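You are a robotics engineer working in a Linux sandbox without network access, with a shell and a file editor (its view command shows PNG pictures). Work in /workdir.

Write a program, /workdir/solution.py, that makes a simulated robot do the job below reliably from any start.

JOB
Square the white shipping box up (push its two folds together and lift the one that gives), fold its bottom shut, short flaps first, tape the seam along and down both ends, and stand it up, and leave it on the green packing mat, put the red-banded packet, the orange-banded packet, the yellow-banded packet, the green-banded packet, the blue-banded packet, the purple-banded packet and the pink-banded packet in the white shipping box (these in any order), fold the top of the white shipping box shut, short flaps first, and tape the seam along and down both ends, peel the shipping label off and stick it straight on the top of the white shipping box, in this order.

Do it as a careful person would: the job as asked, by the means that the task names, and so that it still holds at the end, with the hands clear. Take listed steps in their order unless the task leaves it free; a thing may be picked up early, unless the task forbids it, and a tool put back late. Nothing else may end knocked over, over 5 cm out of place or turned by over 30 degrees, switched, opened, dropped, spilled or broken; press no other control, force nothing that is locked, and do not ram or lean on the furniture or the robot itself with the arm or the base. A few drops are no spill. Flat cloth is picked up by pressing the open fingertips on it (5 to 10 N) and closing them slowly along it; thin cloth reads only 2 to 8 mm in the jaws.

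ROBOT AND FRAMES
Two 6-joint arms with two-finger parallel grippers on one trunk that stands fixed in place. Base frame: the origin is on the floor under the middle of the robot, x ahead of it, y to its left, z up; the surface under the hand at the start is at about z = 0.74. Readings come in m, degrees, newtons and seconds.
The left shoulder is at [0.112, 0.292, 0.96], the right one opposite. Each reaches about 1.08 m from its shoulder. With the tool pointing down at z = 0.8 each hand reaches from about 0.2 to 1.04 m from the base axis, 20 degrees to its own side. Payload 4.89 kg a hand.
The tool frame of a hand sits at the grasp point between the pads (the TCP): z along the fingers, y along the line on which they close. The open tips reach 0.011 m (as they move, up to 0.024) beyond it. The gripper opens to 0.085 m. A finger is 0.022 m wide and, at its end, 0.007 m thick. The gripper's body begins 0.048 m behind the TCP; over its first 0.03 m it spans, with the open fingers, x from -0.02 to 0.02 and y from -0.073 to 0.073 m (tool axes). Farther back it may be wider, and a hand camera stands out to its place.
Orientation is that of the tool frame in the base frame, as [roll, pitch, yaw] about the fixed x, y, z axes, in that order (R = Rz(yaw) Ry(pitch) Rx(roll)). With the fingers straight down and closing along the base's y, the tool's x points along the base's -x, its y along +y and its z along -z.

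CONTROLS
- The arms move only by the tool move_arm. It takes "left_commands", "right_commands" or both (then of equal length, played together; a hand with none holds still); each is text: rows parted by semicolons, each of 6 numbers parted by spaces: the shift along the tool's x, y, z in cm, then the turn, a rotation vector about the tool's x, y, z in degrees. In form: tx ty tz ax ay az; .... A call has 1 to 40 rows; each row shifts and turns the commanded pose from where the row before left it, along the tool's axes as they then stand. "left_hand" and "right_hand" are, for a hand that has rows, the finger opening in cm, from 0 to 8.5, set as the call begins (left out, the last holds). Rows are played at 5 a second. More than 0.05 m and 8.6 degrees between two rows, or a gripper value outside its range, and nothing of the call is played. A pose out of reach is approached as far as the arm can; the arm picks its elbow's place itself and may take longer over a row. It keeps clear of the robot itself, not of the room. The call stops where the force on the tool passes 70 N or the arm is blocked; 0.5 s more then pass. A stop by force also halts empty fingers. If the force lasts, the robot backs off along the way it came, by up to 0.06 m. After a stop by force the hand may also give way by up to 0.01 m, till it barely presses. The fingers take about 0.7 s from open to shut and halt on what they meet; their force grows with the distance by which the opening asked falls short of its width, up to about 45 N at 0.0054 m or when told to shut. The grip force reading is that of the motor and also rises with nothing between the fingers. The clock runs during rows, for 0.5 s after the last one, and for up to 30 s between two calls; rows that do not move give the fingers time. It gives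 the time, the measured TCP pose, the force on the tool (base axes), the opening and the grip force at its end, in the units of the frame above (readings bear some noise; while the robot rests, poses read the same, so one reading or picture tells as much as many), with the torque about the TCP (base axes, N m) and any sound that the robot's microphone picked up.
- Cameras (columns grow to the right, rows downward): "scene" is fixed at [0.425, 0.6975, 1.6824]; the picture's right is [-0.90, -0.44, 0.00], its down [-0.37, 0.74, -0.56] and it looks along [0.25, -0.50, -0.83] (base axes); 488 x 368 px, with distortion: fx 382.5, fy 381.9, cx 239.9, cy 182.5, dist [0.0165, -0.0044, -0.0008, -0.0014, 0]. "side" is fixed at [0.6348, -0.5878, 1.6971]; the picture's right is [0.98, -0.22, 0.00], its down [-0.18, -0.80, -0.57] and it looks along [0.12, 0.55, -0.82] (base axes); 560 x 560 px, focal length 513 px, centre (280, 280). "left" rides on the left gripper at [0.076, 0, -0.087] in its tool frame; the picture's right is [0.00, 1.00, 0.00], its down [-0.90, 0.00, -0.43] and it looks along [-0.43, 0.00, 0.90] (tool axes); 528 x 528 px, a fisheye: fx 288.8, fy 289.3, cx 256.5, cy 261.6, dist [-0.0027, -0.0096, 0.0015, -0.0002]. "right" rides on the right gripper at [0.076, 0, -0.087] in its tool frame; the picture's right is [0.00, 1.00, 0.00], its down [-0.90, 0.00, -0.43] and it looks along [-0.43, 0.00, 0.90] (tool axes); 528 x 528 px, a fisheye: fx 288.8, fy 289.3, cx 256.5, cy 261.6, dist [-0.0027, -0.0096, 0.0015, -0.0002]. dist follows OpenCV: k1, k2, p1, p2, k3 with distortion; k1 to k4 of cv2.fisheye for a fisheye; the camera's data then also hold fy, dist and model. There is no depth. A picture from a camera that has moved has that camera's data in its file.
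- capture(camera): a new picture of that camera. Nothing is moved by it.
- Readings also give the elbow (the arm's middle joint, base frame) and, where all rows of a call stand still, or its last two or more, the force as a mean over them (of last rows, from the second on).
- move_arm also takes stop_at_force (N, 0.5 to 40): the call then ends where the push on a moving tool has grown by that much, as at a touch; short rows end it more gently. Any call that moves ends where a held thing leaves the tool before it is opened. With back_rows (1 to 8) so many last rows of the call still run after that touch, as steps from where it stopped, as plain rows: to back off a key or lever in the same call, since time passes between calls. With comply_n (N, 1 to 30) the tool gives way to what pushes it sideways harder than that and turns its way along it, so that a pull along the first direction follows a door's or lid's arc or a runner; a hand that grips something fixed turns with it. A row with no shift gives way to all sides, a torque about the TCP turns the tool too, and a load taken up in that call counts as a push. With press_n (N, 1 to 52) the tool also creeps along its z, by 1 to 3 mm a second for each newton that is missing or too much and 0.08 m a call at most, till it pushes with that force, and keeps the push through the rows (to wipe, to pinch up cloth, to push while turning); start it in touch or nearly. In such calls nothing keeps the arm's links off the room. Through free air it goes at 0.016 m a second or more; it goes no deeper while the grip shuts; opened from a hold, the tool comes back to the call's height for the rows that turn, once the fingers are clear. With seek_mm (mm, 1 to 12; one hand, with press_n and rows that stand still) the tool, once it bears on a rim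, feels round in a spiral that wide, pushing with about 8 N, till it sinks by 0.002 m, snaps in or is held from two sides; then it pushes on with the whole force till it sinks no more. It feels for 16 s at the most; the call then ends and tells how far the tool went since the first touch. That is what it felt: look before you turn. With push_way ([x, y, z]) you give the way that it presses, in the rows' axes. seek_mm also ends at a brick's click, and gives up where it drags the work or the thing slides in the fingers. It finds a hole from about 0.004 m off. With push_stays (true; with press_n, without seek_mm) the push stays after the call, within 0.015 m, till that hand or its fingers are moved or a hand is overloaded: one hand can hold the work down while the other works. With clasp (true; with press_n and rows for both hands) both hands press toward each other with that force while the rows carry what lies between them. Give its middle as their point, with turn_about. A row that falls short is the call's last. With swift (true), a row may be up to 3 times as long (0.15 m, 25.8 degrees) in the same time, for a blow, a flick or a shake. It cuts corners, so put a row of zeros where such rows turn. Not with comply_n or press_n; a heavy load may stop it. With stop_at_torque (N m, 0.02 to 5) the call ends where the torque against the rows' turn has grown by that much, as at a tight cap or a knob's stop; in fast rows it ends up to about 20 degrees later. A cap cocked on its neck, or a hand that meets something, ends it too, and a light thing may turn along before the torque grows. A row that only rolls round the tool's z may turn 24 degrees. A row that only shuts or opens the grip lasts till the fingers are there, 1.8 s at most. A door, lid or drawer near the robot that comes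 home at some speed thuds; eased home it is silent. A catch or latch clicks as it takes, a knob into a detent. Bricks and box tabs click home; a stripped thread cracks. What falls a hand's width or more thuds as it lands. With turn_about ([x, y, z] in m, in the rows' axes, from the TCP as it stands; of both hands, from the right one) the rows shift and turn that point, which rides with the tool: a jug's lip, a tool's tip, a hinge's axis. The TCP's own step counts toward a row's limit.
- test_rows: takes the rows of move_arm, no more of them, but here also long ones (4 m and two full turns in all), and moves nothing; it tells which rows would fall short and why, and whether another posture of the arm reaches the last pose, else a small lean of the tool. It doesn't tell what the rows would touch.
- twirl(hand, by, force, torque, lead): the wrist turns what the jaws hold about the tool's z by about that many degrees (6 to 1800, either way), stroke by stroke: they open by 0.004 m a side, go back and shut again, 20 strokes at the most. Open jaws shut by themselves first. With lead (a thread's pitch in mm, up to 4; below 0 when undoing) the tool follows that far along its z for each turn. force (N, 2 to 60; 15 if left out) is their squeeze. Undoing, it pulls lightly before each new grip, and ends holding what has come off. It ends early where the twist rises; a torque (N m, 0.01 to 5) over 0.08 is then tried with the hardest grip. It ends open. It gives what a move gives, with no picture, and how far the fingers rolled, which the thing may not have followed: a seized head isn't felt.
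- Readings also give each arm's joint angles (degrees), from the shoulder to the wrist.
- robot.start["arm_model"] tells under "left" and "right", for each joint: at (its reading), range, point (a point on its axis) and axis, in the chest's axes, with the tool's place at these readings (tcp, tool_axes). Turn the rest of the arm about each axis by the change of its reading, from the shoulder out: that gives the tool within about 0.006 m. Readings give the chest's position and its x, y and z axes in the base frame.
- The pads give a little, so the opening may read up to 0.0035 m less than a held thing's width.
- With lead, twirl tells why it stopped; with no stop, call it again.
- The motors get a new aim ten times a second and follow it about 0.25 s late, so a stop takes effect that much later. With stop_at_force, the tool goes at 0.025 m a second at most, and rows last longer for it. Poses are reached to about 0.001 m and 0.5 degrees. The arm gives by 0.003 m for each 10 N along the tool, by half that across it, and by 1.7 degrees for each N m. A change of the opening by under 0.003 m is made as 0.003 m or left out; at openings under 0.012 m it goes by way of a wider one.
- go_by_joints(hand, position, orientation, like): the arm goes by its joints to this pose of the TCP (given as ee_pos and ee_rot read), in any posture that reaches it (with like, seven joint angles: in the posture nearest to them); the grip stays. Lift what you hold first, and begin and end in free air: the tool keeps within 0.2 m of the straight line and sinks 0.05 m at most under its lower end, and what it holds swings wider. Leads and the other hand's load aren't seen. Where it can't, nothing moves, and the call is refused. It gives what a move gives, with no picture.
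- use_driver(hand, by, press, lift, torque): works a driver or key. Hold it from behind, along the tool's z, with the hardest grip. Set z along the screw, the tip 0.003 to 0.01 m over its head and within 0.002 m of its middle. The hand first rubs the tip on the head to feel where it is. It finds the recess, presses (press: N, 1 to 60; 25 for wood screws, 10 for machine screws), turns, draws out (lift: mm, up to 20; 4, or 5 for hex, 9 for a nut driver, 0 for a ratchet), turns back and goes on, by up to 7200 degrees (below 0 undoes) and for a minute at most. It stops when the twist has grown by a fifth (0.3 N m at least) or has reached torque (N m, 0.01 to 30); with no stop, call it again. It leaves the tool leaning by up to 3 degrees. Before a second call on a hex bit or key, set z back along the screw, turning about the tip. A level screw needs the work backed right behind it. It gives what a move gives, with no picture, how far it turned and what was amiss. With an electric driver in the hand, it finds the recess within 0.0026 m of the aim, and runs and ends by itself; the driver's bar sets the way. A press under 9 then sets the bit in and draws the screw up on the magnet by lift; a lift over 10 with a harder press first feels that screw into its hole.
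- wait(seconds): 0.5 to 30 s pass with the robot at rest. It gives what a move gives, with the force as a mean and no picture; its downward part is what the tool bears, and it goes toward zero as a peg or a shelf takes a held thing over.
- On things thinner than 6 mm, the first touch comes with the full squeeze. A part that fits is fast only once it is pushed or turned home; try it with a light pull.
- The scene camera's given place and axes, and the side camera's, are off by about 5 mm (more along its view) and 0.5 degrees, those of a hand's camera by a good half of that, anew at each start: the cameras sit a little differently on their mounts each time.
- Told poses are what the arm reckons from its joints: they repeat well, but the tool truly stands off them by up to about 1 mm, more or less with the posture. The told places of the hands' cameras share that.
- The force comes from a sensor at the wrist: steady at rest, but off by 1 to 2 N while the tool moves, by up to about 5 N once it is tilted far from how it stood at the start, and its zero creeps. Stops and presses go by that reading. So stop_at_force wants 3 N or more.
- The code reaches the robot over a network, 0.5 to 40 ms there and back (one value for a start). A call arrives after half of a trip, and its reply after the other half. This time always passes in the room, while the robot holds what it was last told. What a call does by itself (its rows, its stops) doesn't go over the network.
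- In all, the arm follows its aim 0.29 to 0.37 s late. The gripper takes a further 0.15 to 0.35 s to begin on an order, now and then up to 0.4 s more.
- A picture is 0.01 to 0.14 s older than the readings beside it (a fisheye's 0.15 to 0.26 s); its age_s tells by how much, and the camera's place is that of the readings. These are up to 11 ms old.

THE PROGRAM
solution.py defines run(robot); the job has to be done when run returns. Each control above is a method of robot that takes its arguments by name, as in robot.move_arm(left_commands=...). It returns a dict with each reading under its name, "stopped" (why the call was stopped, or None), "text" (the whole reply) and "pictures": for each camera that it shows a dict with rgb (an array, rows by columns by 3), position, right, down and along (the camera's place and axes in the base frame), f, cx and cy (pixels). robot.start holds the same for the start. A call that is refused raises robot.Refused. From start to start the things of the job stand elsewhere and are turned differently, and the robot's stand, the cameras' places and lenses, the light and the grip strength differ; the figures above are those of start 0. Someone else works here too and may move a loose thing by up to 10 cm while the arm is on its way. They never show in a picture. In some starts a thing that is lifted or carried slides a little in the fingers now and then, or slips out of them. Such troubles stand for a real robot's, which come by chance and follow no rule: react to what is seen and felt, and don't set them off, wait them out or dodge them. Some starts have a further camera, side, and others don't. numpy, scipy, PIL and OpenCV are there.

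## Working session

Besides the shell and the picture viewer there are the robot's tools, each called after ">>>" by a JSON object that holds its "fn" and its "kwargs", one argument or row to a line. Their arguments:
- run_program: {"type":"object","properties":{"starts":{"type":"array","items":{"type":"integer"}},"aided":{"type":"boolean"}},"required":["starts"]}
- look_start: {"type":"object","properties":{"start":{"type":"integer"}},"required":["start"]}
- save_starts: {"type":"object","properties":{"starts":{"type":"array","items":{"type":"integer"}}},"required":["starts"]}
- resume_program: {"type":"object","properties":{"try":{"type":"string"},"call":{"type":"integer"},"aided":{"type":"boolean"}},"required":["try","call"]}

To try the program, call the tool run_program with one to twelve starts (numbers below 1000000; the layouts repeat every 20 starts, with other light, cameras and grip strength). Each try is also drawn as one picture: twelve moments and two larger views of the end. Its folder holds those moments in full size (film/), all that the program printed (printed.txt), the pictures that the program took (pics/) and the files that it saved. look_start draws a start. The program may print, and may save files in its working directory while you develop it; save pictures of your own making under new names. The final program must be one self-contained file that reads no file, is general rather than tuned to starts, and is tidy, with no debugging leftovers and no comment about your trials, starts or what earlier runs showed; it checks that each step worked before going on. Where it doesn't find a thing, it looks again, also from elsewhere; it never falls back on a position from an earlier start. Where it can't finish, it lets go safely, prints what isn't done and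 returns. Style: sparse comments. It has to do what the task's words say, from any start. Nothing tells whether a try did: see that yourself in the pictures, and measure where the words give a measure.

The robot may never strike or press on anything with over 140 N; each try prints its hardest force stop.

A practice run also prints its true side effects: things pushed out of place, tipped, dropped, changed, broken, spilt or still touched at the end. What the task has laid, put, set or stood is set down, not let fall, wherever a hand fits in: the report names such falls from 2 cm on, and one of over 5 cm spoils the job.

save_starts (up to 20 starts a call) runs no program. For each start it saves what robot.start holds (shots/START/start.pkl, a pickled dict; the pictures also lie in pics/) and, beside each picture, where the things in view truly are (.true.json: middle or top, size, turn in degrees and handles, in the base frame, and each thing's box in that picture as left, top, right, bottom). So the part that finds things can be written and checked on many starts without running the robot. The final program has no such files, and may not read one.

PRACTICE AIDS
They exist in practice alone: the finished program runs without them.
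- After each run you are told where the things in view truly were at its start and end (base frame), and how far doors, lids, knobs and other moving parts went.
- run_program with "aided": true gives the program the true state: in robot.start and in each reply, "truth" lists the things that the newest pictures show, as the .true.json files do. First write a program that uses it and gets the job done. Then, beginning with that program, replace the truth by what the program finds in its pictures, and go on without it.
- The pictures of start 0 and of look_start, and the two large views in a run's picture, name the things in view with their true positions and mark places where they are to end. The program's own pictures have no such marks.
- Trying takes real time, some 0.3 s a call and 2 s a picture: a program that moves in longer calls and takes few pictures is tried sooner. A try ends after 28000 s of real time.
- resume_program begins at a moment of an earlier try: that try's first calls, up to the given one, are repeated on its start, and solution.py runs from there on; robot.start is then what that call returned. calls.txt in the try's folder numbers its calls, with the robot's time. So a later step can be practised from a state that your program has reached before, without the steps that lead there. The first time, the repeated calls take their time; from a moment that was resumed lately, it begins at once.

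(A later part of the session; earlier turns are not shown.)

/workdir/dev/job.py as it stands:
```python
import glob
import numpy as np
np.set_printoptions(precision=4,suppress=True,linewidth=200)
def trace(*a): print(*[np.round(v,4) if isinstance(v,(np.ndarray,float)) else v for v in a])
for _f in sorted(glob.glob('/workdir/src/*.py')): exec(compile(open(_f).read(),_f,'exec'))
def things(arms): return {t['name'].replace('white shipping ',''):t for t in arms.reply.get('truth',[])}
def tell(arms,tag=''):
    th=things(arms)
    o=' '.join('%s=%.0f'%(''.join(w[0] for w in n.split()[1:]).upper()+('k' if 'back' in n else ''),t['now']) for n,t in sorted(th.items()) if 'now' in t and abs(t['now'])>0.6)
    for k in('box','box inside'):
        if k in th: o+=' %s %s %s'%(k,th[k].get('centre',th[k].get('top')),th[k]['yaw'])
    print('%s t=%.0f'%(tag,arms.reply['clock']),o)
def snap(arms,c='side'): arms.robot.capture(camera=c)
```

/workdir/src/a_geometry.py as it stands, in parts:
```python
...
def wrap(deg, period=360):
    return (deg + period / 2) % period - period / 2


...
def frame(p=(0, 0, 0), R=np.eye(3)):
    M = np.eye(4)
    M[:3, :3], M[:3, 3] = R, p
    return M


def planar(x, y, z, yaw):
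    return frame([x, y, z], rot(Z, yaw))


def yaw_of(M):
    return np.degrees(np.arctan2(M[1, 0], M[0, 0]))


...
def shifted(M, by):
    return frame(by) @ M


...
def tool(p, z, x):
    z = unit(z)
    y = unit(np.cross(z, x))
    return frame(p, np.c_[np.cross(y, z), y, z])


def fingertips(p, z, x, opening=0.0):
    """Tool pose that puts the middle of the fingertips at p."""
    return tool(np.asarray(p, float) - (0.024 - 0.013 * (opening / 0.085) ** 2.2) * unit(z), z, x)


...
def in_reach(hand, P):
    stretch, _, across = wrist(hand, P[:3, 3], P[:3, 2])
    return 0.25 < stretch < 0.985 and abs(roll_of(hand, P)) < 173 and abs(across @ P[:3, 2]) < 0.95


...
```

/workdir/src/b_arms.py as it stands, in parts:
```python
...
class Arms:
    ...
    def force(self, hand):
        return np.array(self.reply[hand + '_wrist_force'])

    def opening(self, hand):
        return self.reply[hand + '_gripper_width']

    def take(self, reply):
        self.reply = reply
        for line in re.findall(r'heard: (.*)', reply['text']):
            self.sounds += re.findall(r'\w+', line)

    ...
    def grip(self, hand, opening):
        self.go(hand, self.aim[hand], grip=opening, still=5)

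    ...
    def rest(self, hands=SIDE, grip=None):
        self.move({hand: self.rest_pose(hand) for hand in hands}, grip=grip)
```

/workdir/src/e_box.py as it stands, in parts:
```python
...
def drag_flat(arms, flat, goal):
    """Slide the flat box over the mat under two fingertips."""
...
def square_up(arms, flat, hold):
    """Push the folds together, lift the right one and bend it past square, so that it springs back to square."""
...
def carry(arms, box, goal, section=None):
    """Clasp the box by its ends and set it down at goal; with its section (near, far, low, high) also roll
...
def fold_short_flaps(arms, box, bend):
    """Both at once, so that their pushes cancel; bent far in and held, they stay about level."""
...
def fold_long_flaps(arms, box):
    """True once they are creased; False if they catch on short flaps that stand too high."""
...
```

```bash
cd /workdir && cat dev/base.py dev/mont.py dev/ortho.py dev/col.py dev/kin.py; ls shots/0 shots/0/pics; cat shots/0/pics/*scene*.true.json | head -80
```

```text
import numpy as np, cv2
from scipy.spatial.transform import Rotation as Rot

def unit(v):
    v=np.asarray(v,float); return v/np.linalg.norm(v)
def rot(axis,deg): return Rot.from_rotvec(unit(axis)*np.radians(deg)).as_matrix()
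X,Y,Z=np.eye(3)
def T(p=(0,0,0),R=np.eye(3)):
    M=np.eye(4); M[:3,:3]=R; M[:3,3]=p; return M
def inv(M): return T(-M[:3,:3].T@M[:3,3],M[:3,:3].T)
def ap(M,p): return np.asarray(p,float)@M[:3,:3].T+M[:3,3]
def tool(p,z,y=None,x=None):
    z=unit(z)
    if y is None: y=np.cross(z,x)
    y=unit(np.asarray(y,float)-z*np.dot(y,z))
    return T(p,np.c_[np.cross(y,z),y,z])
def between(A,B,s):
    rv=Rot.from_matrix(A[:3,:3].T@B[:3,:3]).as_rotvec()
    return T(A[:3,3]+(B[:3,3]-A[:3,3])*s,A[:3,:3]@Rot.from_rotvec(rv*s).as_matrix())
def gap(A,B):
    return np.linalg.norm(A[:3,3]-B[:3,3]),np.degrees(Rot.from_matrix(A[:3,:3].T@B[:3,:3]).magnitude())
CAM=T([0.076,0,-0.087],Rot.from_matrix(np.array([[0,1,0],[-0.9025,0,-0.4306],[-0.4306,0,0.9025]]).T).as_matrix())
def looking(eye,target,up):
    z=unit(np.subtract(target,eye)); x=unit(np.cross(z,up))
    return T(eye,np.c_[x,np.cross(z,x),z])@inv(CAM)

class Cam:
    def __init__(s,d):
        s.d=d; s.rgb=d.get('rgb'); s.p=np.array(d['position'],float)
        s.R=Rot.from_matrix(np.c_[d['right'],d['down'],d['along']]).as_matrix()
        s.f=np.array([d['f'],d.get('fy',d['f'])]); s.c=np.array([d['cx'],d['cy']])
        s.model=d.get('model'); s.k=np.array(d.get('dist',[0]*5),float)
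    def project(s,P):
        P=np.asarray(P,float); q=(P-s.p)@s.R
        if s.model=='fisheye':
            r=np.hypot(q[...,0],q[...,1])+1e-12; t=np.arctan2(r,q[...,2]); k=s.k; t2=t*t
            u=q[...,:2]*(t*(1+t2*(k[0]+t2*(k[1]+t2*(k[2]+t2*k[3]))))/r)[...,None]
        else:
            u=q[...,:2]/np.maximum(q[...,2:],1e-3); x,y=u[...,0],u[...,1]; r2=x*x+y*y; k=s.k
            g=1+r2*(k[0]+r2*(k[1]+r2*k[4]))
            u=np.stack([x*g+2*k[2]*x*y+k[3]*(r2+2*x*x),y*g+k[2]*(r2+2*y*y)+2*k[3]*x*y],-1)
        return u*s.f+s.c
    def ray(s,uv):
        u=(np.asarray(uv,float)-s.c)/s.f; k=s.k
        if s.model=='fisheye':
            d=np.linalg.norm(u,axis=-1)+1e-12; t=d.copy()
            for _ in range(8):
                t2=t*t; t=d/(1+t2*(k[0]+t2*(k[1]+t2*(k[2]+t2*k[3]))))
            q=np.concatenate([u*(np.sin(t)/d)[...,None],np.cos(t)[...,None]],-1)
        else:
            v=cv2.undistortPoints(u.reshape(-1,1,2),np.eye(3),k).reshape(u.shape)
            q=np.concatenate([v,np.ones_like(v[...,:1])],-1); q/=np.linalg.norm(q,axis=-1,keepdims=True)
        return q@s.R.T
    def on_plane(s,uv,z,n=Z):
        d=s.ray(uv); return s.p+d*((z-s.p@n)/(d@n))[...,None]
    def ortho(s,M,xr,yr,res):
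        xs=np.arange(xr[0],xr[1],res); ys=np.arange(yr[0],yr[1],res)
        g=np.stack([*np.meshgrid(xs,ys,indexing='ij'),np.zeros((len(xs),len(ys)))],-1)
        uv=s.project(ap(M,g)).astype(np.float32)
        return cv2.remap(s.rgb,uv[...,0],uv[...,1],cv2.INTER_CUBIC)

def load(path):
    import json
    from PIL import Image
    d=json.load(open(path.replace('.png','.json'))); d['rgb']=np.array(Image.open(path).convert('RGB')); return Cam(d)

class Bot:
    def __init__(s,robot):
        s.robot=robot; s.r=robot.start; s.cmd={h:s.pose(h) for h in('left','right')}; s.verbose=True
    def pose(s,h): return T(s.r[h+'_ee_pos'],Rot.from_euler('xyz',s.r[h+'_ee_rot'],degrees=True).as_matrix())
    def force(s,h): return np.array(s.r[h+'_wrist_force'])
    def say(s,tag=''):
        r=s.r
        out='%s t=%.1f'%(tag,r['clock'])
        for h in('left','right'):
            out+=' | %s %s %s F%s M%s w%.1f'%(h[0].upper(),r[h+'_ee_pos'],r[h+'_ee_rot'],r[h+'_wrist_force'],r[h+'_torque'],r[h+'_gripper_width']*1000)
        ex=[l for l in r['text'].split('\n') if not l.startswith(('clock','left_','right_','chest')) and 'allow a turn' not in l]
        print(out,r['stopped'] or '',*ex)
    def move(s,left=None,right=None,step=0.04,turn=7.5,grip=None,still=0,**k):
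        ways={h:([w] if isinstance(w,np.ndarray) else list(w)) for h,w in(('left',left),('right',right)) if w is not None}
        n=max(len(w) for w in ways.values())
        rows={h:[] for h in ways}; last={h:s.cmd[h] for h in ways}
        for i in range(n):
            to={h:w[min(i,len(w)-1)] for h,w in ways.items()}
            m=max(int(np.ceil(max(gap(last[h],to[h])[0]/step,gap(last[h],to[h])[1]/turn,1e-9))) for h in ways)
            for h in ways:
                rows[h]+=[between(last[h],to[h],(j+1)/m) for j in range(m)]; last[h]=to[h]
        for h in ways: rows[h]+=[rows[h][-1]]*still
        n=len(next(iter(rows.values())))
        for a in range(0,n,40):
            args=dict(k)
            for h in ways:
                P=[s.cmd[h]]+rows[h][a:a+40]; txt=[]
                for A,B in zip(P,P[1:]):
                    D=inv(A)@B
                    txt.append(' '.join('%.4f'%v for v in[*D[:3,3]*100,*Rot.from_matrix(D[:3,:3]).as_rotvec(degrees=True)]))
                args[h+'_commands']=';'.join(txt); s.cmd[h]=P[-1]
                if grip and h in grip: args[h+'_hand']=grip[h]*100
            s.r=s.robot.move_arm(**args)
            if s.verbose: s.say()
            off=bool(s.r['stopped']) or 'out of reach' in s.r['text']
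            if off:
                for h in ways: s.cmd[h]=s.pose(h)
                return False
        return True
    def go(s,h,M,grip=None,**k): return s.move(**{h:M},grip=None if grip is None else {h:grip},**k)
    def grip(s,h,w,still=3): return s.go(h,s.cmd[h],grip=w,still=still)
    def joints(s,h,M,like=None):
        k={} if like is None else {'like':list(like)}
        s.r=s.robot.go_by_joints(hand=h,position=M[:3,3].tolist(),orientation=Rot.from_matrix(M[:3,:3]).as_euler('xyz',degrees=True).tolist(),**k)
        s.cmd[h]=s.pose(h)
        if s.verbose: s.say('J')
    def wait(s,t=0.5):
        s.r=s.robot.wait(seconds=t)
        if s.verbose: s.say('W')
    def shot(s,c):
        r=s.robot.capture(camera=c); s.truth={t['name']:t for t in r.get('truth',[])}
        return Cam(r['pictures'][c])

def tell(b,all=False):
    out=[]
    for t in b.r.get('truth',[]):
        n=t['name'].replace('white shipping box','').strip()
        if 'now' in t: out.append('%s=%.0f'%(''.join(w[0] for w in n.split()).upper(),t['now']))
        elif n=='': out.append('box %s yaw %s tilt %s size %s'%(t['centre'],t['yaw'],t['tilt'],t['size']))
        elif all or not any(w in n for w in('packet','mat','inside','label','gun')): out.append(str({k:v for k,v in t.items() if k!='box'}))
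    print('    ',' '.join(out))

def state(b):
    out={}
    for t in b.r.get('truth',[]):
        n=t['name'].replace('white shipping box','').strip()
        if 'now' in t: out[''.join(w[0] for w in n.split()).upper()+('k' if n.startswith('back') else '')]=t
        elif n=='': out['box']=t
    return out
def angles(b):
    s=state(b); o=' '.join('%s=%.0f'%(k,t['now']) for k,t in sorted(s.items()) if 'now' in t and abs(t['now'])>0.6)
    if 'box' in s: o+=' box %s %s %s'%(s['box']['centre'],s['box']['yaw'],s['box']['tilt'])
    return o+(' STOP '+b.r['stopped'][:60] if b.r['stopped'] else '')+(' REACH'+b.r['text'].split('as the arm can')[1][:90] if 'out of reach' in b.r['text'] else '')
import sys,glob
from PIL import Image, ImageDraw
def mont(files,out,cols=3,size=600,crop=None):
    ims=[Image.open(f).convert('RGB') for f in files]
    if crop: ims=[i.crop(crop) for i in ims]
    h=max(int(i.size[1]*size/i.size[0]) for i in ims)
    W=Image.new('RGB',(size*min(cols,len(ims)),h*((len(ims)+cols-1)//cols)))
    for k,(i,f) in enumerate(zip(ims,files)):
        j=i.resize((size,int(i.size[1]*size/i.size[0])),Image.LANCZOS); ImageDraw.Draw(j).text((3,3),f.split('/')[-1],fill=(255,255,0))
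        W.paste(j,((k%cols)*size,(k//cols)*h))
    W.save(out)
if __name__=='__main__':
    run=sorted(glob.glob('/workdir/runs/%s*'%sys.argv[1]))[-1] if sys.argv[1]!='last' else sorted(glob.glob('/workdir/runs/*'))[-1]
    fs=[f for f in sorted(glob.glob(run+'/pics/*.png')) if not f.split('/')[-1].startswith('000_')]
    sel=sys.argv[2] if len(sys.argv)>2 else ':'
    fs=eval('fs[%s]'%sel) if ':' in sel else [fs[int(i)] for i in sel.split(',')]
    mont(fs,'/workdir/v/m.png',int(sys.argv[3]) if len(sys.argv)>3 else 3,int(sys.argv[4]) if len(sys.argv)>4 else 500, eval(sys.argv[5]) if len(sys.argv)>5 else None)
    print(run,[f.split('/')[-1] for f in fs])
from base import *
from PIL import Image, ImageDraw
def grid_img(cam,M,xr,yr,res,step=0.01,lab=2):
    im=Image.fromarray(cam.ortho(M,xr,yr,res)); d=ImageDraw.Draw(im,'RGBA')
    for k in range(int(np.ceil(xr[0]/step)),int(xr[1]/step)+1):
        v=(k*step-xr[0])/res; d.line([(0,v),(im.size[0],v)],fill=(0,255,255,110 if k%lab==0 else 40))
        if k%lab==0: d.text((1,v),'%d'%round(k*step*1000),fill=(255,0,0))
    for k in range(int(np.ceil(yr[0]/step)),int(yr[1]/step)+1):
        v=(k*step-yr[0])/res; d.line([(v,0),(v,im.size[1])],fill=(0,255,255,110 if k%lab==0 else 40))
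        if k%lab==0: d.text((v,1),'%d'%round(k*step*1000),fill=(255,0,0))
    return im
def hcat(ims,out):
    W=Image.new('RGB',(sum(i.size[0] for i in ims),max(i.size[1] for i in ims))); x=0
    for i in ims: W.paste(i,(x,0)); x+=i.size[0]
    W.save(out)
from steps import *
import pickle
S0=pickle.load(open('/workdir/shots/0/start.pkl','rb')); KIN=kins(S0)
def caps(h,q,w=0.0):
    A,P,W=KIN[h].fk(q,True); z=A[:3,2]; c=A[:3,3]-0.242*z
    off=(P[1]-P[0]); lat=unit(P[4]-P[3])
    L=[('up',P[1],P[2]+off,0.06),('elb',P[2]+off*1.15,P[2],0.06),('fore',P[2],P[3],0.045),('w1',P[3]-0.02*lat,P[4]+0.01*lat,0.045),
       ('w2',P[4],c+0.015*unit(c-P[4]),0.045),('w3',c-0.015*z,A[:3,3]-0.10*z,0.042),
       ('kn',ap(A,[0,-0.045,-0.06]),ap(A,[0,0.045,-0.06]),0.025),
       ('cam',ap(A,[0.04,0,-0.12]),ap(A,[0.076,0,-0.092]),0.02),('cam2',ap(A,[-0.05,0,-0.125]),ap(A,[-0.05,0,-0.105]),0.022)]
    for s in (-1,1): L.append(('fin',ap(A,[0,s*(w/2+0.004),reach_tip(w)-0.011]),ap(A,[0,s*(0.015+w/2),-0.04]),0.011))
    return L
def gun_caps(G):
    return [('handle',ap(G,[-0.05,0,0]),ap(G,[0.07,0,0]),0.018),*[('roll',ap(G,[0.125+0.035*np.cos(a),0.026+0.035*np.sin(a),0]),ap(G,[0.125+0.035*np.cos(a+1.57),0.026+0.035*np.sin(a+1.57),0]),0.028) for a in (0,1.57,3.14,4.71)],
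            ('plate',ap(G,[0.07,-0.01,-0.02]),ap(G,[0.225,-0.03,-0.02]),0.014),('roller',ap(G,[0.2325,-0.0355,-0.02]),ap(G,[0.2325,-0.0355,0.02]),0.012)]
ts=np.linspace(0,1,9)[:,None]
def pts(L): return np.concatenate([a+(b-a)*ts for _,a,b,_ in L]),np.repeat([r for *_,r in L],len(ts)),np.repeat([n for n,*_ in L],len(ts))
def clear(A,B):
    p,r,n=pts(A); q,s,m=pts(B)
    D=np.linalg.norm(p[:,None]-q[None],axis=2)-r[:,None]-s[None]; i,j=np.unravel_index(D.argmin(),D.shape)
    return D[i,j],n[i]+'/'+m[j]
def floor(L,edge,skip=('fin',)):
    p,r,n=pts([l for l in L if l[0] not in skip]); d=np.hypot(np.maximum(p[:,2]-TABLE,0),np.maximum(edge-p[:,0],0))-r
    return d.min(),n[d.argmin()]
Q0={'left':np.array([10,20,90,110,90,0.]),'right':np.array([10,20,90,110,90,0.])}
def solve(h,M,q=None):
    q,ok=KIN[h].ik(M,Q0[h] if q is None else q,60); q[5]=(q[5]+180)%360-180; return q,ok and KIN[h].margin(q).min()>0 and q[2]>12
def holdT(th,x=0.05): return tool([x,0,0],[np.sin(np.radians(th)),0,-np.cos(np.radians(th))],-Y)
from base import *
class Kin:
    def __init__(s,m,chest):
        keep=[0,1,3,4,5,6]
        s.at=np.array(m['at'])[keep]; s.lim=np.array(m['range'])[keep]
        s.pt=np.array(m['point'])[keep]+chest; s.ax=np.array([unit(m['axis'][i]) for i in keep])
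        s.M=T(np.array(m['tcp'])+chest,Rot.from_matrix(np.array(m['tool_axes']).T).as_matrix())
        s.K=[np.array([[0,-a[2],a[1]],[a[2],0,-a[0]],[-a[1],a[0],0]]) for a in s.ax]
    def fk(s,q,full=False):
        A=np.eye(4); P=[];W=[]
        for i,t in enumerate(np.radians(q-s.at)):
            P.append(A[:3,:3]@s.pt[i]+A[:3,3]); W.append(A[:3,:3]@s.ax[i])
            R=np.eye(3)+np.sin(t)*s.K[i]+(1-np.cos(t))*s.K[i]@s.K[i]
            A=A@T(s.pt[i]-R@s.pt[i],R)
        return (A@s.M,np.array(P),np.array(W)) if full else A@s.M
    def ik(s,M,q,it=30):
        q=np.array(q,float)
        for _ in range(it):
            A,P,W=s.fk(q,True)
            e=np.r_[M[:3,3]-A[:3,3],0.3*cv2.Rodrigues(M[:3,:3]@A[:3,:3].T)[0].ravel()]
            if np.abs(e).max()<1e-4: return q,True
            J=np.r_[np.cross(W,A[:3,3]-P).T,0.3*W.T]
            d=J.T@np.linalg.solve(J@J.T+1e-5*np.eye(6),e)
            q+=np.degrees(d)*min(1,0.4/np.abs(d).max())
        return q,False
    def margin(s,q): return np.minimum(q-s.lim[:,0],s.lim[:,1]-q)
def kins(start): return {h:Kin(start['arm_model'][h],np.array(start['chest position'])) for h in('left','right')}
def q_of(r,h): return np.array(r[h+'_joint angles'])[[0,1,3,4,5,6]]
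shots/0:
pics
start.pkl

shots/0/pics:
000_left.json
000_left.png
000_left.true.json
000_right.json
000_right.png
000_right.true.json
000_scene.json
000_scene.png
000_scene.true.json
000_side.json
000_side.png
000_side.true.json
{"time_s": 0.0, "things": [{"name": "white shipping box", "centre": [0.74, 0.135, 0.742], "size": [0.26, 0.101, 0.004], "yaw": -90.0, "tilt": 0, "foot_top_z": [0.74, 0.743], "box": [193, 176, 251, 223]}, {"name": "green packing mat", "top": [0.748, 0.05, 0.74], "size": [0.47, 0.345], "yaw": 90.0}, {"name": "red-banded packet", "centre": [0.609, 0.363, 0.75], "size": [0.094, 0.043, 0.02], "yaw": -157.0, "tilt": 0, "foot_top_z": [0.74, 0.761], "box": [218, 255, 254, 273]}, {"name": "white shipping box inside", "top": [0.695, 0.135, 0.828], "size": [0.248, 0.158], "yaw": -90.0}, {"name": "orange-banded packet", "centre": [0.72, 0.345, 0.75], "size": [0.094, 0.043, 0.02], "yaw": -92.0, "tilt": 0, "foot_top_z": [0.74, 0.761], "box": [186, 223, 215, 256]}, {"name": "yellow-banded packet", "centre": [0.846, 0.328, 0.75], "size": [0.094, 0.043, 0.02], "yaw": 8.0, "tilt": 0, "foot_top_z": [0.74, 0.761], "box": [146, 208, 179, 228]}, {"name": "green-banded packet", "centre": [0.919, 0.456, 0.75], "size": [0.094, 0.043, 0.02], "yaw": 60.0, "tilt": 0, "foot_top_z": [0.74, 0.761], "box": [98, 232, 134, 259]}, {"name": "blue-banded packet", "centre": [0.605, 0.477, 0.75], "size": [0.094, 0.043, 0.02], "yaw": -121.0, "tilt": 0, "foot_top_z": [0.74, 0.761], "box": [195, 286, 232, 320]}, {"name": "purple-banded packet", "centre": [0.745, 0.571, 0.75], "size": [0.094, 0.043, 0.02], "yaw": -177.0, "tilt": 0, "foot_top_z": [0.74, 0.761], "box": [126, 299, 168, 328]}, {"name": "pink-banded packet", "centre": [0.802, 0.459, 0.75], "size": [0.094, 0.043, 0.02], "yaw":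 -40.0, "tilt": 0, "foot_top_z": [0.74, 0.761], "box": [139, 246, 164, 281]}, {"name": "shipping label", "centre": [0.798, -0.415, 0.815], "size": [0.092, 0.12, 0.0], "yaw": -90.0, "tilt": 0, "foot_top_z": [0.815, 0.816], "box": [264, 39, 304, 63]}, {"name": "white shipping box back bottom flap", "centre": [0.646, -0.035, 0.752], "handles": [[0.611, -0.077, 0.752]], "moves": "turns", "axis": [0.0, -1.0, 0.0], "pivot": [0.689, -0.035, 0.752], "now": 0.0, "shut_open": [90.0, 0.0], "box": [252, 119, 309, 186]}, {"name": "white shipping box right bottom flap", "centre": [0.65, -0.08, 0.745], "handles": [[0.615, -0.053, 0.744]], "moves": "turns", "axis": [0.0, 1.0, -0.03], "pivot": [0.693, -0.08, 0.745], "now": -0.0, "shut_open": [90.0, 0.0]}, {"name": "white shipping box front bottom flap", "centre": [0.646, 0.135, 0.742], "handles": [[0.611, 0.177, 0.742]], "moves": "turns", "axis": [0.0, 1.0, 0.0], "pivot": [0.689, 0.135, 0.742], "now": 0.0, "shut_open": [90.0, 0.0], "box": [226, 167, 288, 234]}, {"name": "white shipping box back wall", "centre": [0.74, -0.035, 0.752], "moves": "turns", "axis": [-1.0, 0.0, 0.0], "pivot": [0.74, -0.165, 0.75], "now": 178.0, "shut_open": [90.0, 0.0], "box": [221, 109, 285, 177]}, {"name": "white shipping box right wall", "centre": [0.74, -0.08, 0.745], "moves": "turns", "axis": [-1.0, 0.0, 0.0], "pivot": [0.74, 0.005, 0.743], "now": 2.0, "shut_open": [90.0, 0.0]}]}
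```

View /workdir/start0/pics/000_side.png

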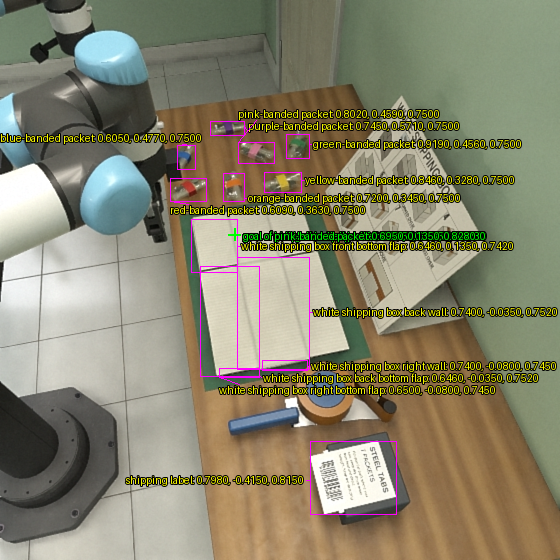

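View /workdir/start0/pics/000_scene.png

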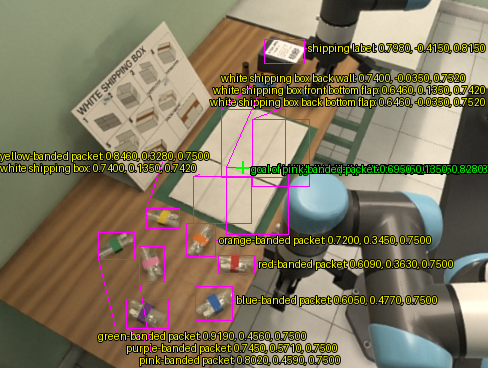

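```bash
cd /workdir && cat > solution.py <<'E'
import sys; sys.path.insert(0,'/workdir/dev')
from job import *
def run(robot):
    arms=Arms(robot); mx,my=0.748,0.05; yc=0.01
    box=planar(0.684,0.006,TABLE+OPEN_END,49)
    up=planar(mx-0.07,yc,TABLE+OPEN_END,0)
    carry(arms,box,up); tell(arms,'unswing')
    side=planar(mx-0.05,yc,TABLE+HALF_W,0)
    carry(arms,up,side,(-HALF_W,HALF_W,-OPEN_END,LID)); tell(arms,'t1')
    stand=planar(mx-0.06,yc,TABLE+LID,0)
    carry(arms,side,stand,(-OPEN_END,LID,-HALF_W,HALF_W)); tell(arms,'t2')
    arms.rest(); snap(arms)
    for t in arms.reply['truth']:
        if 'packet' not in t['name']: print({k:v for k,v in t.items() if k!='box'})
    # packet probing
    def pk(): 
        t=things(arms)['orange-banded packet']; return t['centre'],t['yaw'],t['tilt']
    c,yaw,_=pk(); P=planar(c[0],c[1],TABLE,yaw)
    for ax,d0 in((X,0.047),):
        arms.go('left',[P@fingertips(-ax*(d0+0.02)+[0,0,0.06],-Z,Y),P@fingertips(-ax*(d0+0.02)+[0,0,0.006],-Z,Y)],grip=0,still=3)
        arms.go('left',P@fingertips(-ax*(d0+0.007-0.015)+[0,0,0.006],-Z,Y),step=0.003,still=3)
        arms.go('left',[P@fingertips(-ax*(d0+0.02)+[0,0,0.006],-Z,Y),P@fingertips(-ax*(d0+0.02)+[0,0,0.15],-Z,Y)])
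        print('pushed 15 mm',c,pk())
    c,yaw,_=pk(); P=planar(c[0],c[1],TABLE,yaw)
    G=P@tool([0,0,0.0235],-Z,-X)
    if not in_reach('left',G): G=P@tool([0,0,0.0235],-Z,X)
    arms.go('left',[shifted(G,0.12*Z)],grip=0.07); snap(arms,'left')
    arms.go('left',G,step=0.015,still=3); f0=arms.force('left')
    arms.grip('left',0.03); print(arms.opening('left'),arms.reply['left_grip_force'])
    arms.go('left',shifted(G,0.1*Z),step=0.02,still=4); print(arms.force('left')-f0,arms.opening('left'),pk()); snap(arms,'left')
    arms.go('left',G,step=0.015,still=3); arms.grip('left',0.06); arms.go('left',shifted(G,0.1*Z))
E
```

```text
(no output)
```

>>> {"fn": "resume_program", "kwargs": {
  "try": "026_start0",
  "call": 106,
  "aided": true
}}

```text
start 0: the program ran to its end; ended at 378 s after 32 calls; force stops 0; side effects: none; picture: runs/027_start0/film.png
truly, at the start (base frame, m): white shipping box middle [0.74, 0.135, 0.742], turned -90.0 degrees; green packing mat top [0.748, 0.05, 0.74], turned 90.0 degrees; red-banded packet middle [0.609, 0.363, 0.75], turned -157.0 degrees; white shipping box inside top [0.695, 0.135, 0.828], turned -90.0 degrees; orange-banded packet middle [0.72, 0.345, 0.75], turned -92.0 degrees; yellow-banded packet middle [0.846, 0.328, 0.75], turned 8.0 degrees; green-banded packet middle [0.919, 0.456, 0.75], turned 60.0 degrees; blue-banded packet middle [0.605, 0.477, 0.75], turned -121.0 degrees; purple-banded packet middle [0.745, 0.571, 0.75], turned -177.0 degrees; pink-banded packet middle [0.802, 0.459, 0.75], turned -40.0 degrees; shipping label middle [0.798, -0.415, 0.815], turned -90.0 degrees; white shipping box back bottom flap middle [0.646, -0.035, 0.752], turned to 0.0 degrees (shut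 90.0, open 0.0); white shipping box right bottom flap middle [0.65, -0.08, 0.745], turned to -0.0 degrees (shut 90.0, open 0.0); white shipping box front bottom flap middle [0.646, 0.135, 0.742], turned to 0.0 degrees (shut 90.0, open 0.0); white shipping box back wall middle [0.74, -0.035, 0.752], turned to 178.0 degrees (shut 90.0, open 0.0); white shipping box right wall middle [0.74, -0.08, 0.745], turned to 2.0 degrees (shut 90.0, open 0.0)
truly, at the end (base frame, m): white shipping box middle [0.776, 0.01, 0.792], turned -91.0 degrees; green packing mat top [0.748, 0.05, 0.74], turned 90.0 degrees; red-banded packet middle [0.609, 0.363, 0.75], turned -157.0 degrees; white shipping box inside top [0.689, 0.011, 0.748], turned -91.0 degrees; orange-banded packet middle [0.718, 0.325, 0.75], turned -93.0 degrees; yellow-banded packet middle [0.846, 0.328, 0.75], turned 8.0 degrees; green-banded packet middle [0.919, 0.456, 0.75], turned 60.0 degrees; blue-banded packet middle [0.605, 0.477, 0.75], turned -121.0 degrees; purple-banded packet middle [0.745, 0.571, 0.75], turned -177.0 degrees; pink-banded packet middle [0.802, 0.459, 0.75], turned -40.0 degrees; shipping label middle [0.798, -0.415, 0.815], turned -90.0 degrees; white shipping box left top flap middle [0.69, 0.142, 0.882], turned to 0.0 degrees (shut 90.0, open 0.0); white shipping box left wall middle [0.69, 0.142, 0.792], turned to 89.1 degrees (shut 90.0, open 0.0); white shipping box left bottom flap middle [0.691, 0.099, 0.746], turned to 90.0 degrees (shut 90.0, open 0.0); white shipping box front top flap middle [0.775, 0.01, 0.886], turned to 0.8 degrees (shut 90.0, open 0.0); white shipping box back top flap middle [0.603, 0.01, 0.886], turned to 1.2 degrees (shut 90.0, open 0.0)
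truly, parts that move: white shipping box back bottom flap turns from 90 (shut) to 0 (open) degrees: 0 at the start, 0 to 90.4 on the way, 90.2 at the end; white shipping box right bottom flap turns from 90 (shut) to 0 (open) degrees: -0 at the start, -0 to 144.8 on the way, 90 at the end; white shipping box front bottom flap turns from 90 (shut) to 0 (open) degrees: 0 at the start, 0 to 90.4 on the way, 90.2 at the end; white shipping box back wall turns from 90 (shut) to 0 (open) degrees: 178 at the start, 47 to 178 on the way, 91 at the end; white shipping box right wall turns from 90 (shut) to 0 (open) degrees: 2 at the start, 2 to 133 on the way, 89.1 at the end; white shipping box left wall turns from 90 (shut) to 0 (open) degrees: 2 at the start, 2 to 90.2 on the way, 89.1 at the end; white shipping box left bottom flap turns from 90 (shut) to 0 (open) degrees: 0 at the start, 0 to 152.9 on the way, 90 at the end; white shipping box left top flap turns from 90 (shut) to 0 (open) degrees: 0 at the start, 0 to 0 on the way, 0 at the end
unswing t=310 BBFk=90 FBF=90 LBF=93 LW=89 RBF=90 RW=89 box inside [0.677, 0.012, 0.921] -90.0
t1 t=324 LBF=91 LW=89 RBF=90 RW=89 box inside [0.744, 0.012, 0.829] -90.0
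t2 t=340 FTF=1 LW=89 RW=89 box inside [0.689, 0.011, 0.748] -91.0
{'name': 'green packing mat', 'top': [0.748, 0.05, 0.74], 'size': [0.47, 0.345], 'yaw': 90.0}
{'name': 'white shipping box inside', 'top': [0.689, 0.011, 0.748], 'size': [0.248, 0.158], 'yaw': -91.0}
{'name': 'shipping label', 'centre': [0.798, -0.415, 0.815], 'size': [0.092, 0.12, 0.0], 'yaw': -90.0, 'tilt': 0, 'foot_top_z': [0.815, 0.816]}
{'name': 'white shipping box left top flap', 'centre': [0.69, 0.142, 0.882], 'handles': [[0.69, 0.142, 0.917]], 'moves': 'turns', 'axis': [1.0, 0.0, 0.0], 'pivot': [0.69, 0.142, 0.839], 'now': 0.0, 'shut_open': [90.0, 0.0]}
{'name': 'white shipping box right top flap', 'centre': [0.688, -0.122, 0.882], 'handles': [[0.688, -0.122, 0.917]], 'moves': 'turns', 'axis': [-1.0, 0.0, 0.0], 'pivot': [0.688, -0.122, 0.839], 'now': -0.0, 'shut_open': [90.0, 0.0]}
pushed 15 mm [0.72, 0.345, 0.75] ([0.719, 0.324, 0.75], -93.0, 0)
0.0425 44.8
[-0.3 -0.4 -1.2] 0.0425 ([0.718, 0.325, 0.85], -93.0, 0)
```

```bash
cd /workdir; python3 dev/mont.py last -3: 3 520; tail -15 runs/027_start0/calls.txt | cut -c1-150
```

```text
/workdir/runs/027_start0 ['159_side.png', '165_left.png', '170_left.png']
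124 340.0 s move_arm
125 343.7 s move_arm
126 343.8 s capture
127 350.5 s move_arm
128 353.8 s move_arm
129 355.5 s move_arm
130 363.6 s move_arm
131 363.7 s capture
132 366.6 s move_arm
133 369.1 s move_arm
134 371.6 s move_arm
135 371.6 s capture
136 374.3 s move_arm
137 376.6 s move_arm
138 377.9 s move_arm
```

View /workdir/v/m.png

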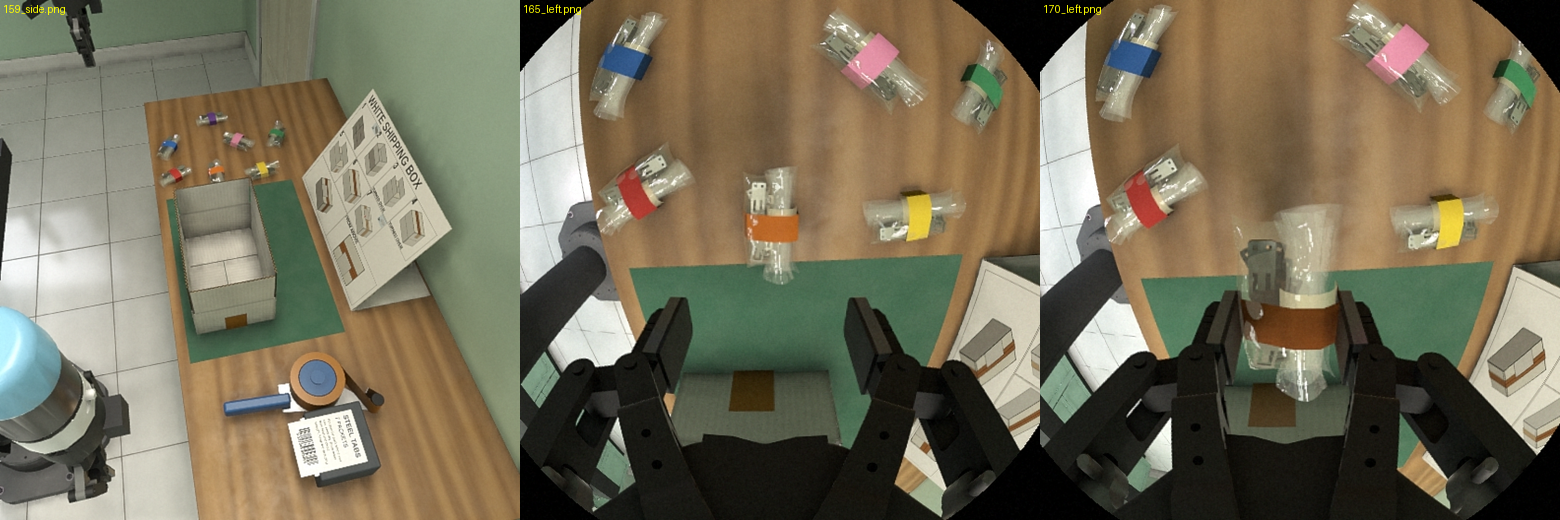

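```bash
cd /workdir && cat >> dev/job.py <<'E'

def true_mat(arms): return things(arms)['green packing mat']['top'][:2]
def true_flat(arms):
    t=things(arms)['box']; M=planar(*t['centre'][:2],TABLE,t['yaw']+90); return M@frame([0,-0.085,0])
def true_box(arms,z):
    t=things(arms)['box inside']; return planar(*t['top'][:2],z,wrap(t['yaw']+90,180))
E
cat > solution.py <<'E'
import sys; sys.path.insert(0,'/workdir/dev')
from job import *
def run(robot):
    arms=Arms(robot); mx,my=true_mat(arms)
    flat=true_flat(arms); goal=planar(mx-0.06,my,TABLE,0)
    print('mat',mx,my,'flat',flat[:2,3],yaw_of(flat))
    arms.rest()
    drag_flat(arms,flat,goal); arms.rest(); arms.take(robot.capture(camera='side')); f=true_flat(arms); print('dragged',f[:2,3]-goal[:2,3],yaw_of(f))
    square_up(arms,f,12); tell(arms,'square')
    lying=f@frame([0,0.093,HALF_W])
    yc=np.clip(0,my-0.04,my+0.04)
    up=planar(mx-0.07,yc,TABLE+OPEN_END,0)
    carry(arms,lying,up,(-OPEN_END,OPEN_END,-HALF_W,HALF_W)); tell(arms,'tumble')
    up=true_box(arms,TABLE+OPEN_END)
    print(fold_short_flaps(arms,up,145)); tell(arms,'short')
    up=true_box(arms,TABLE+OPEN_END)
    box=planar(mx-0.06,yc,TABLE+OPEN_END,45)
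    carry(arms,up,box); tell(arms,'swing')
    box=true_box(arms,TABLE+OPEN_END)
    print(fold_long_flaps(arms,box)); tell(arms,'long')
    arms.rest()
E
```

```text
(no output)
```

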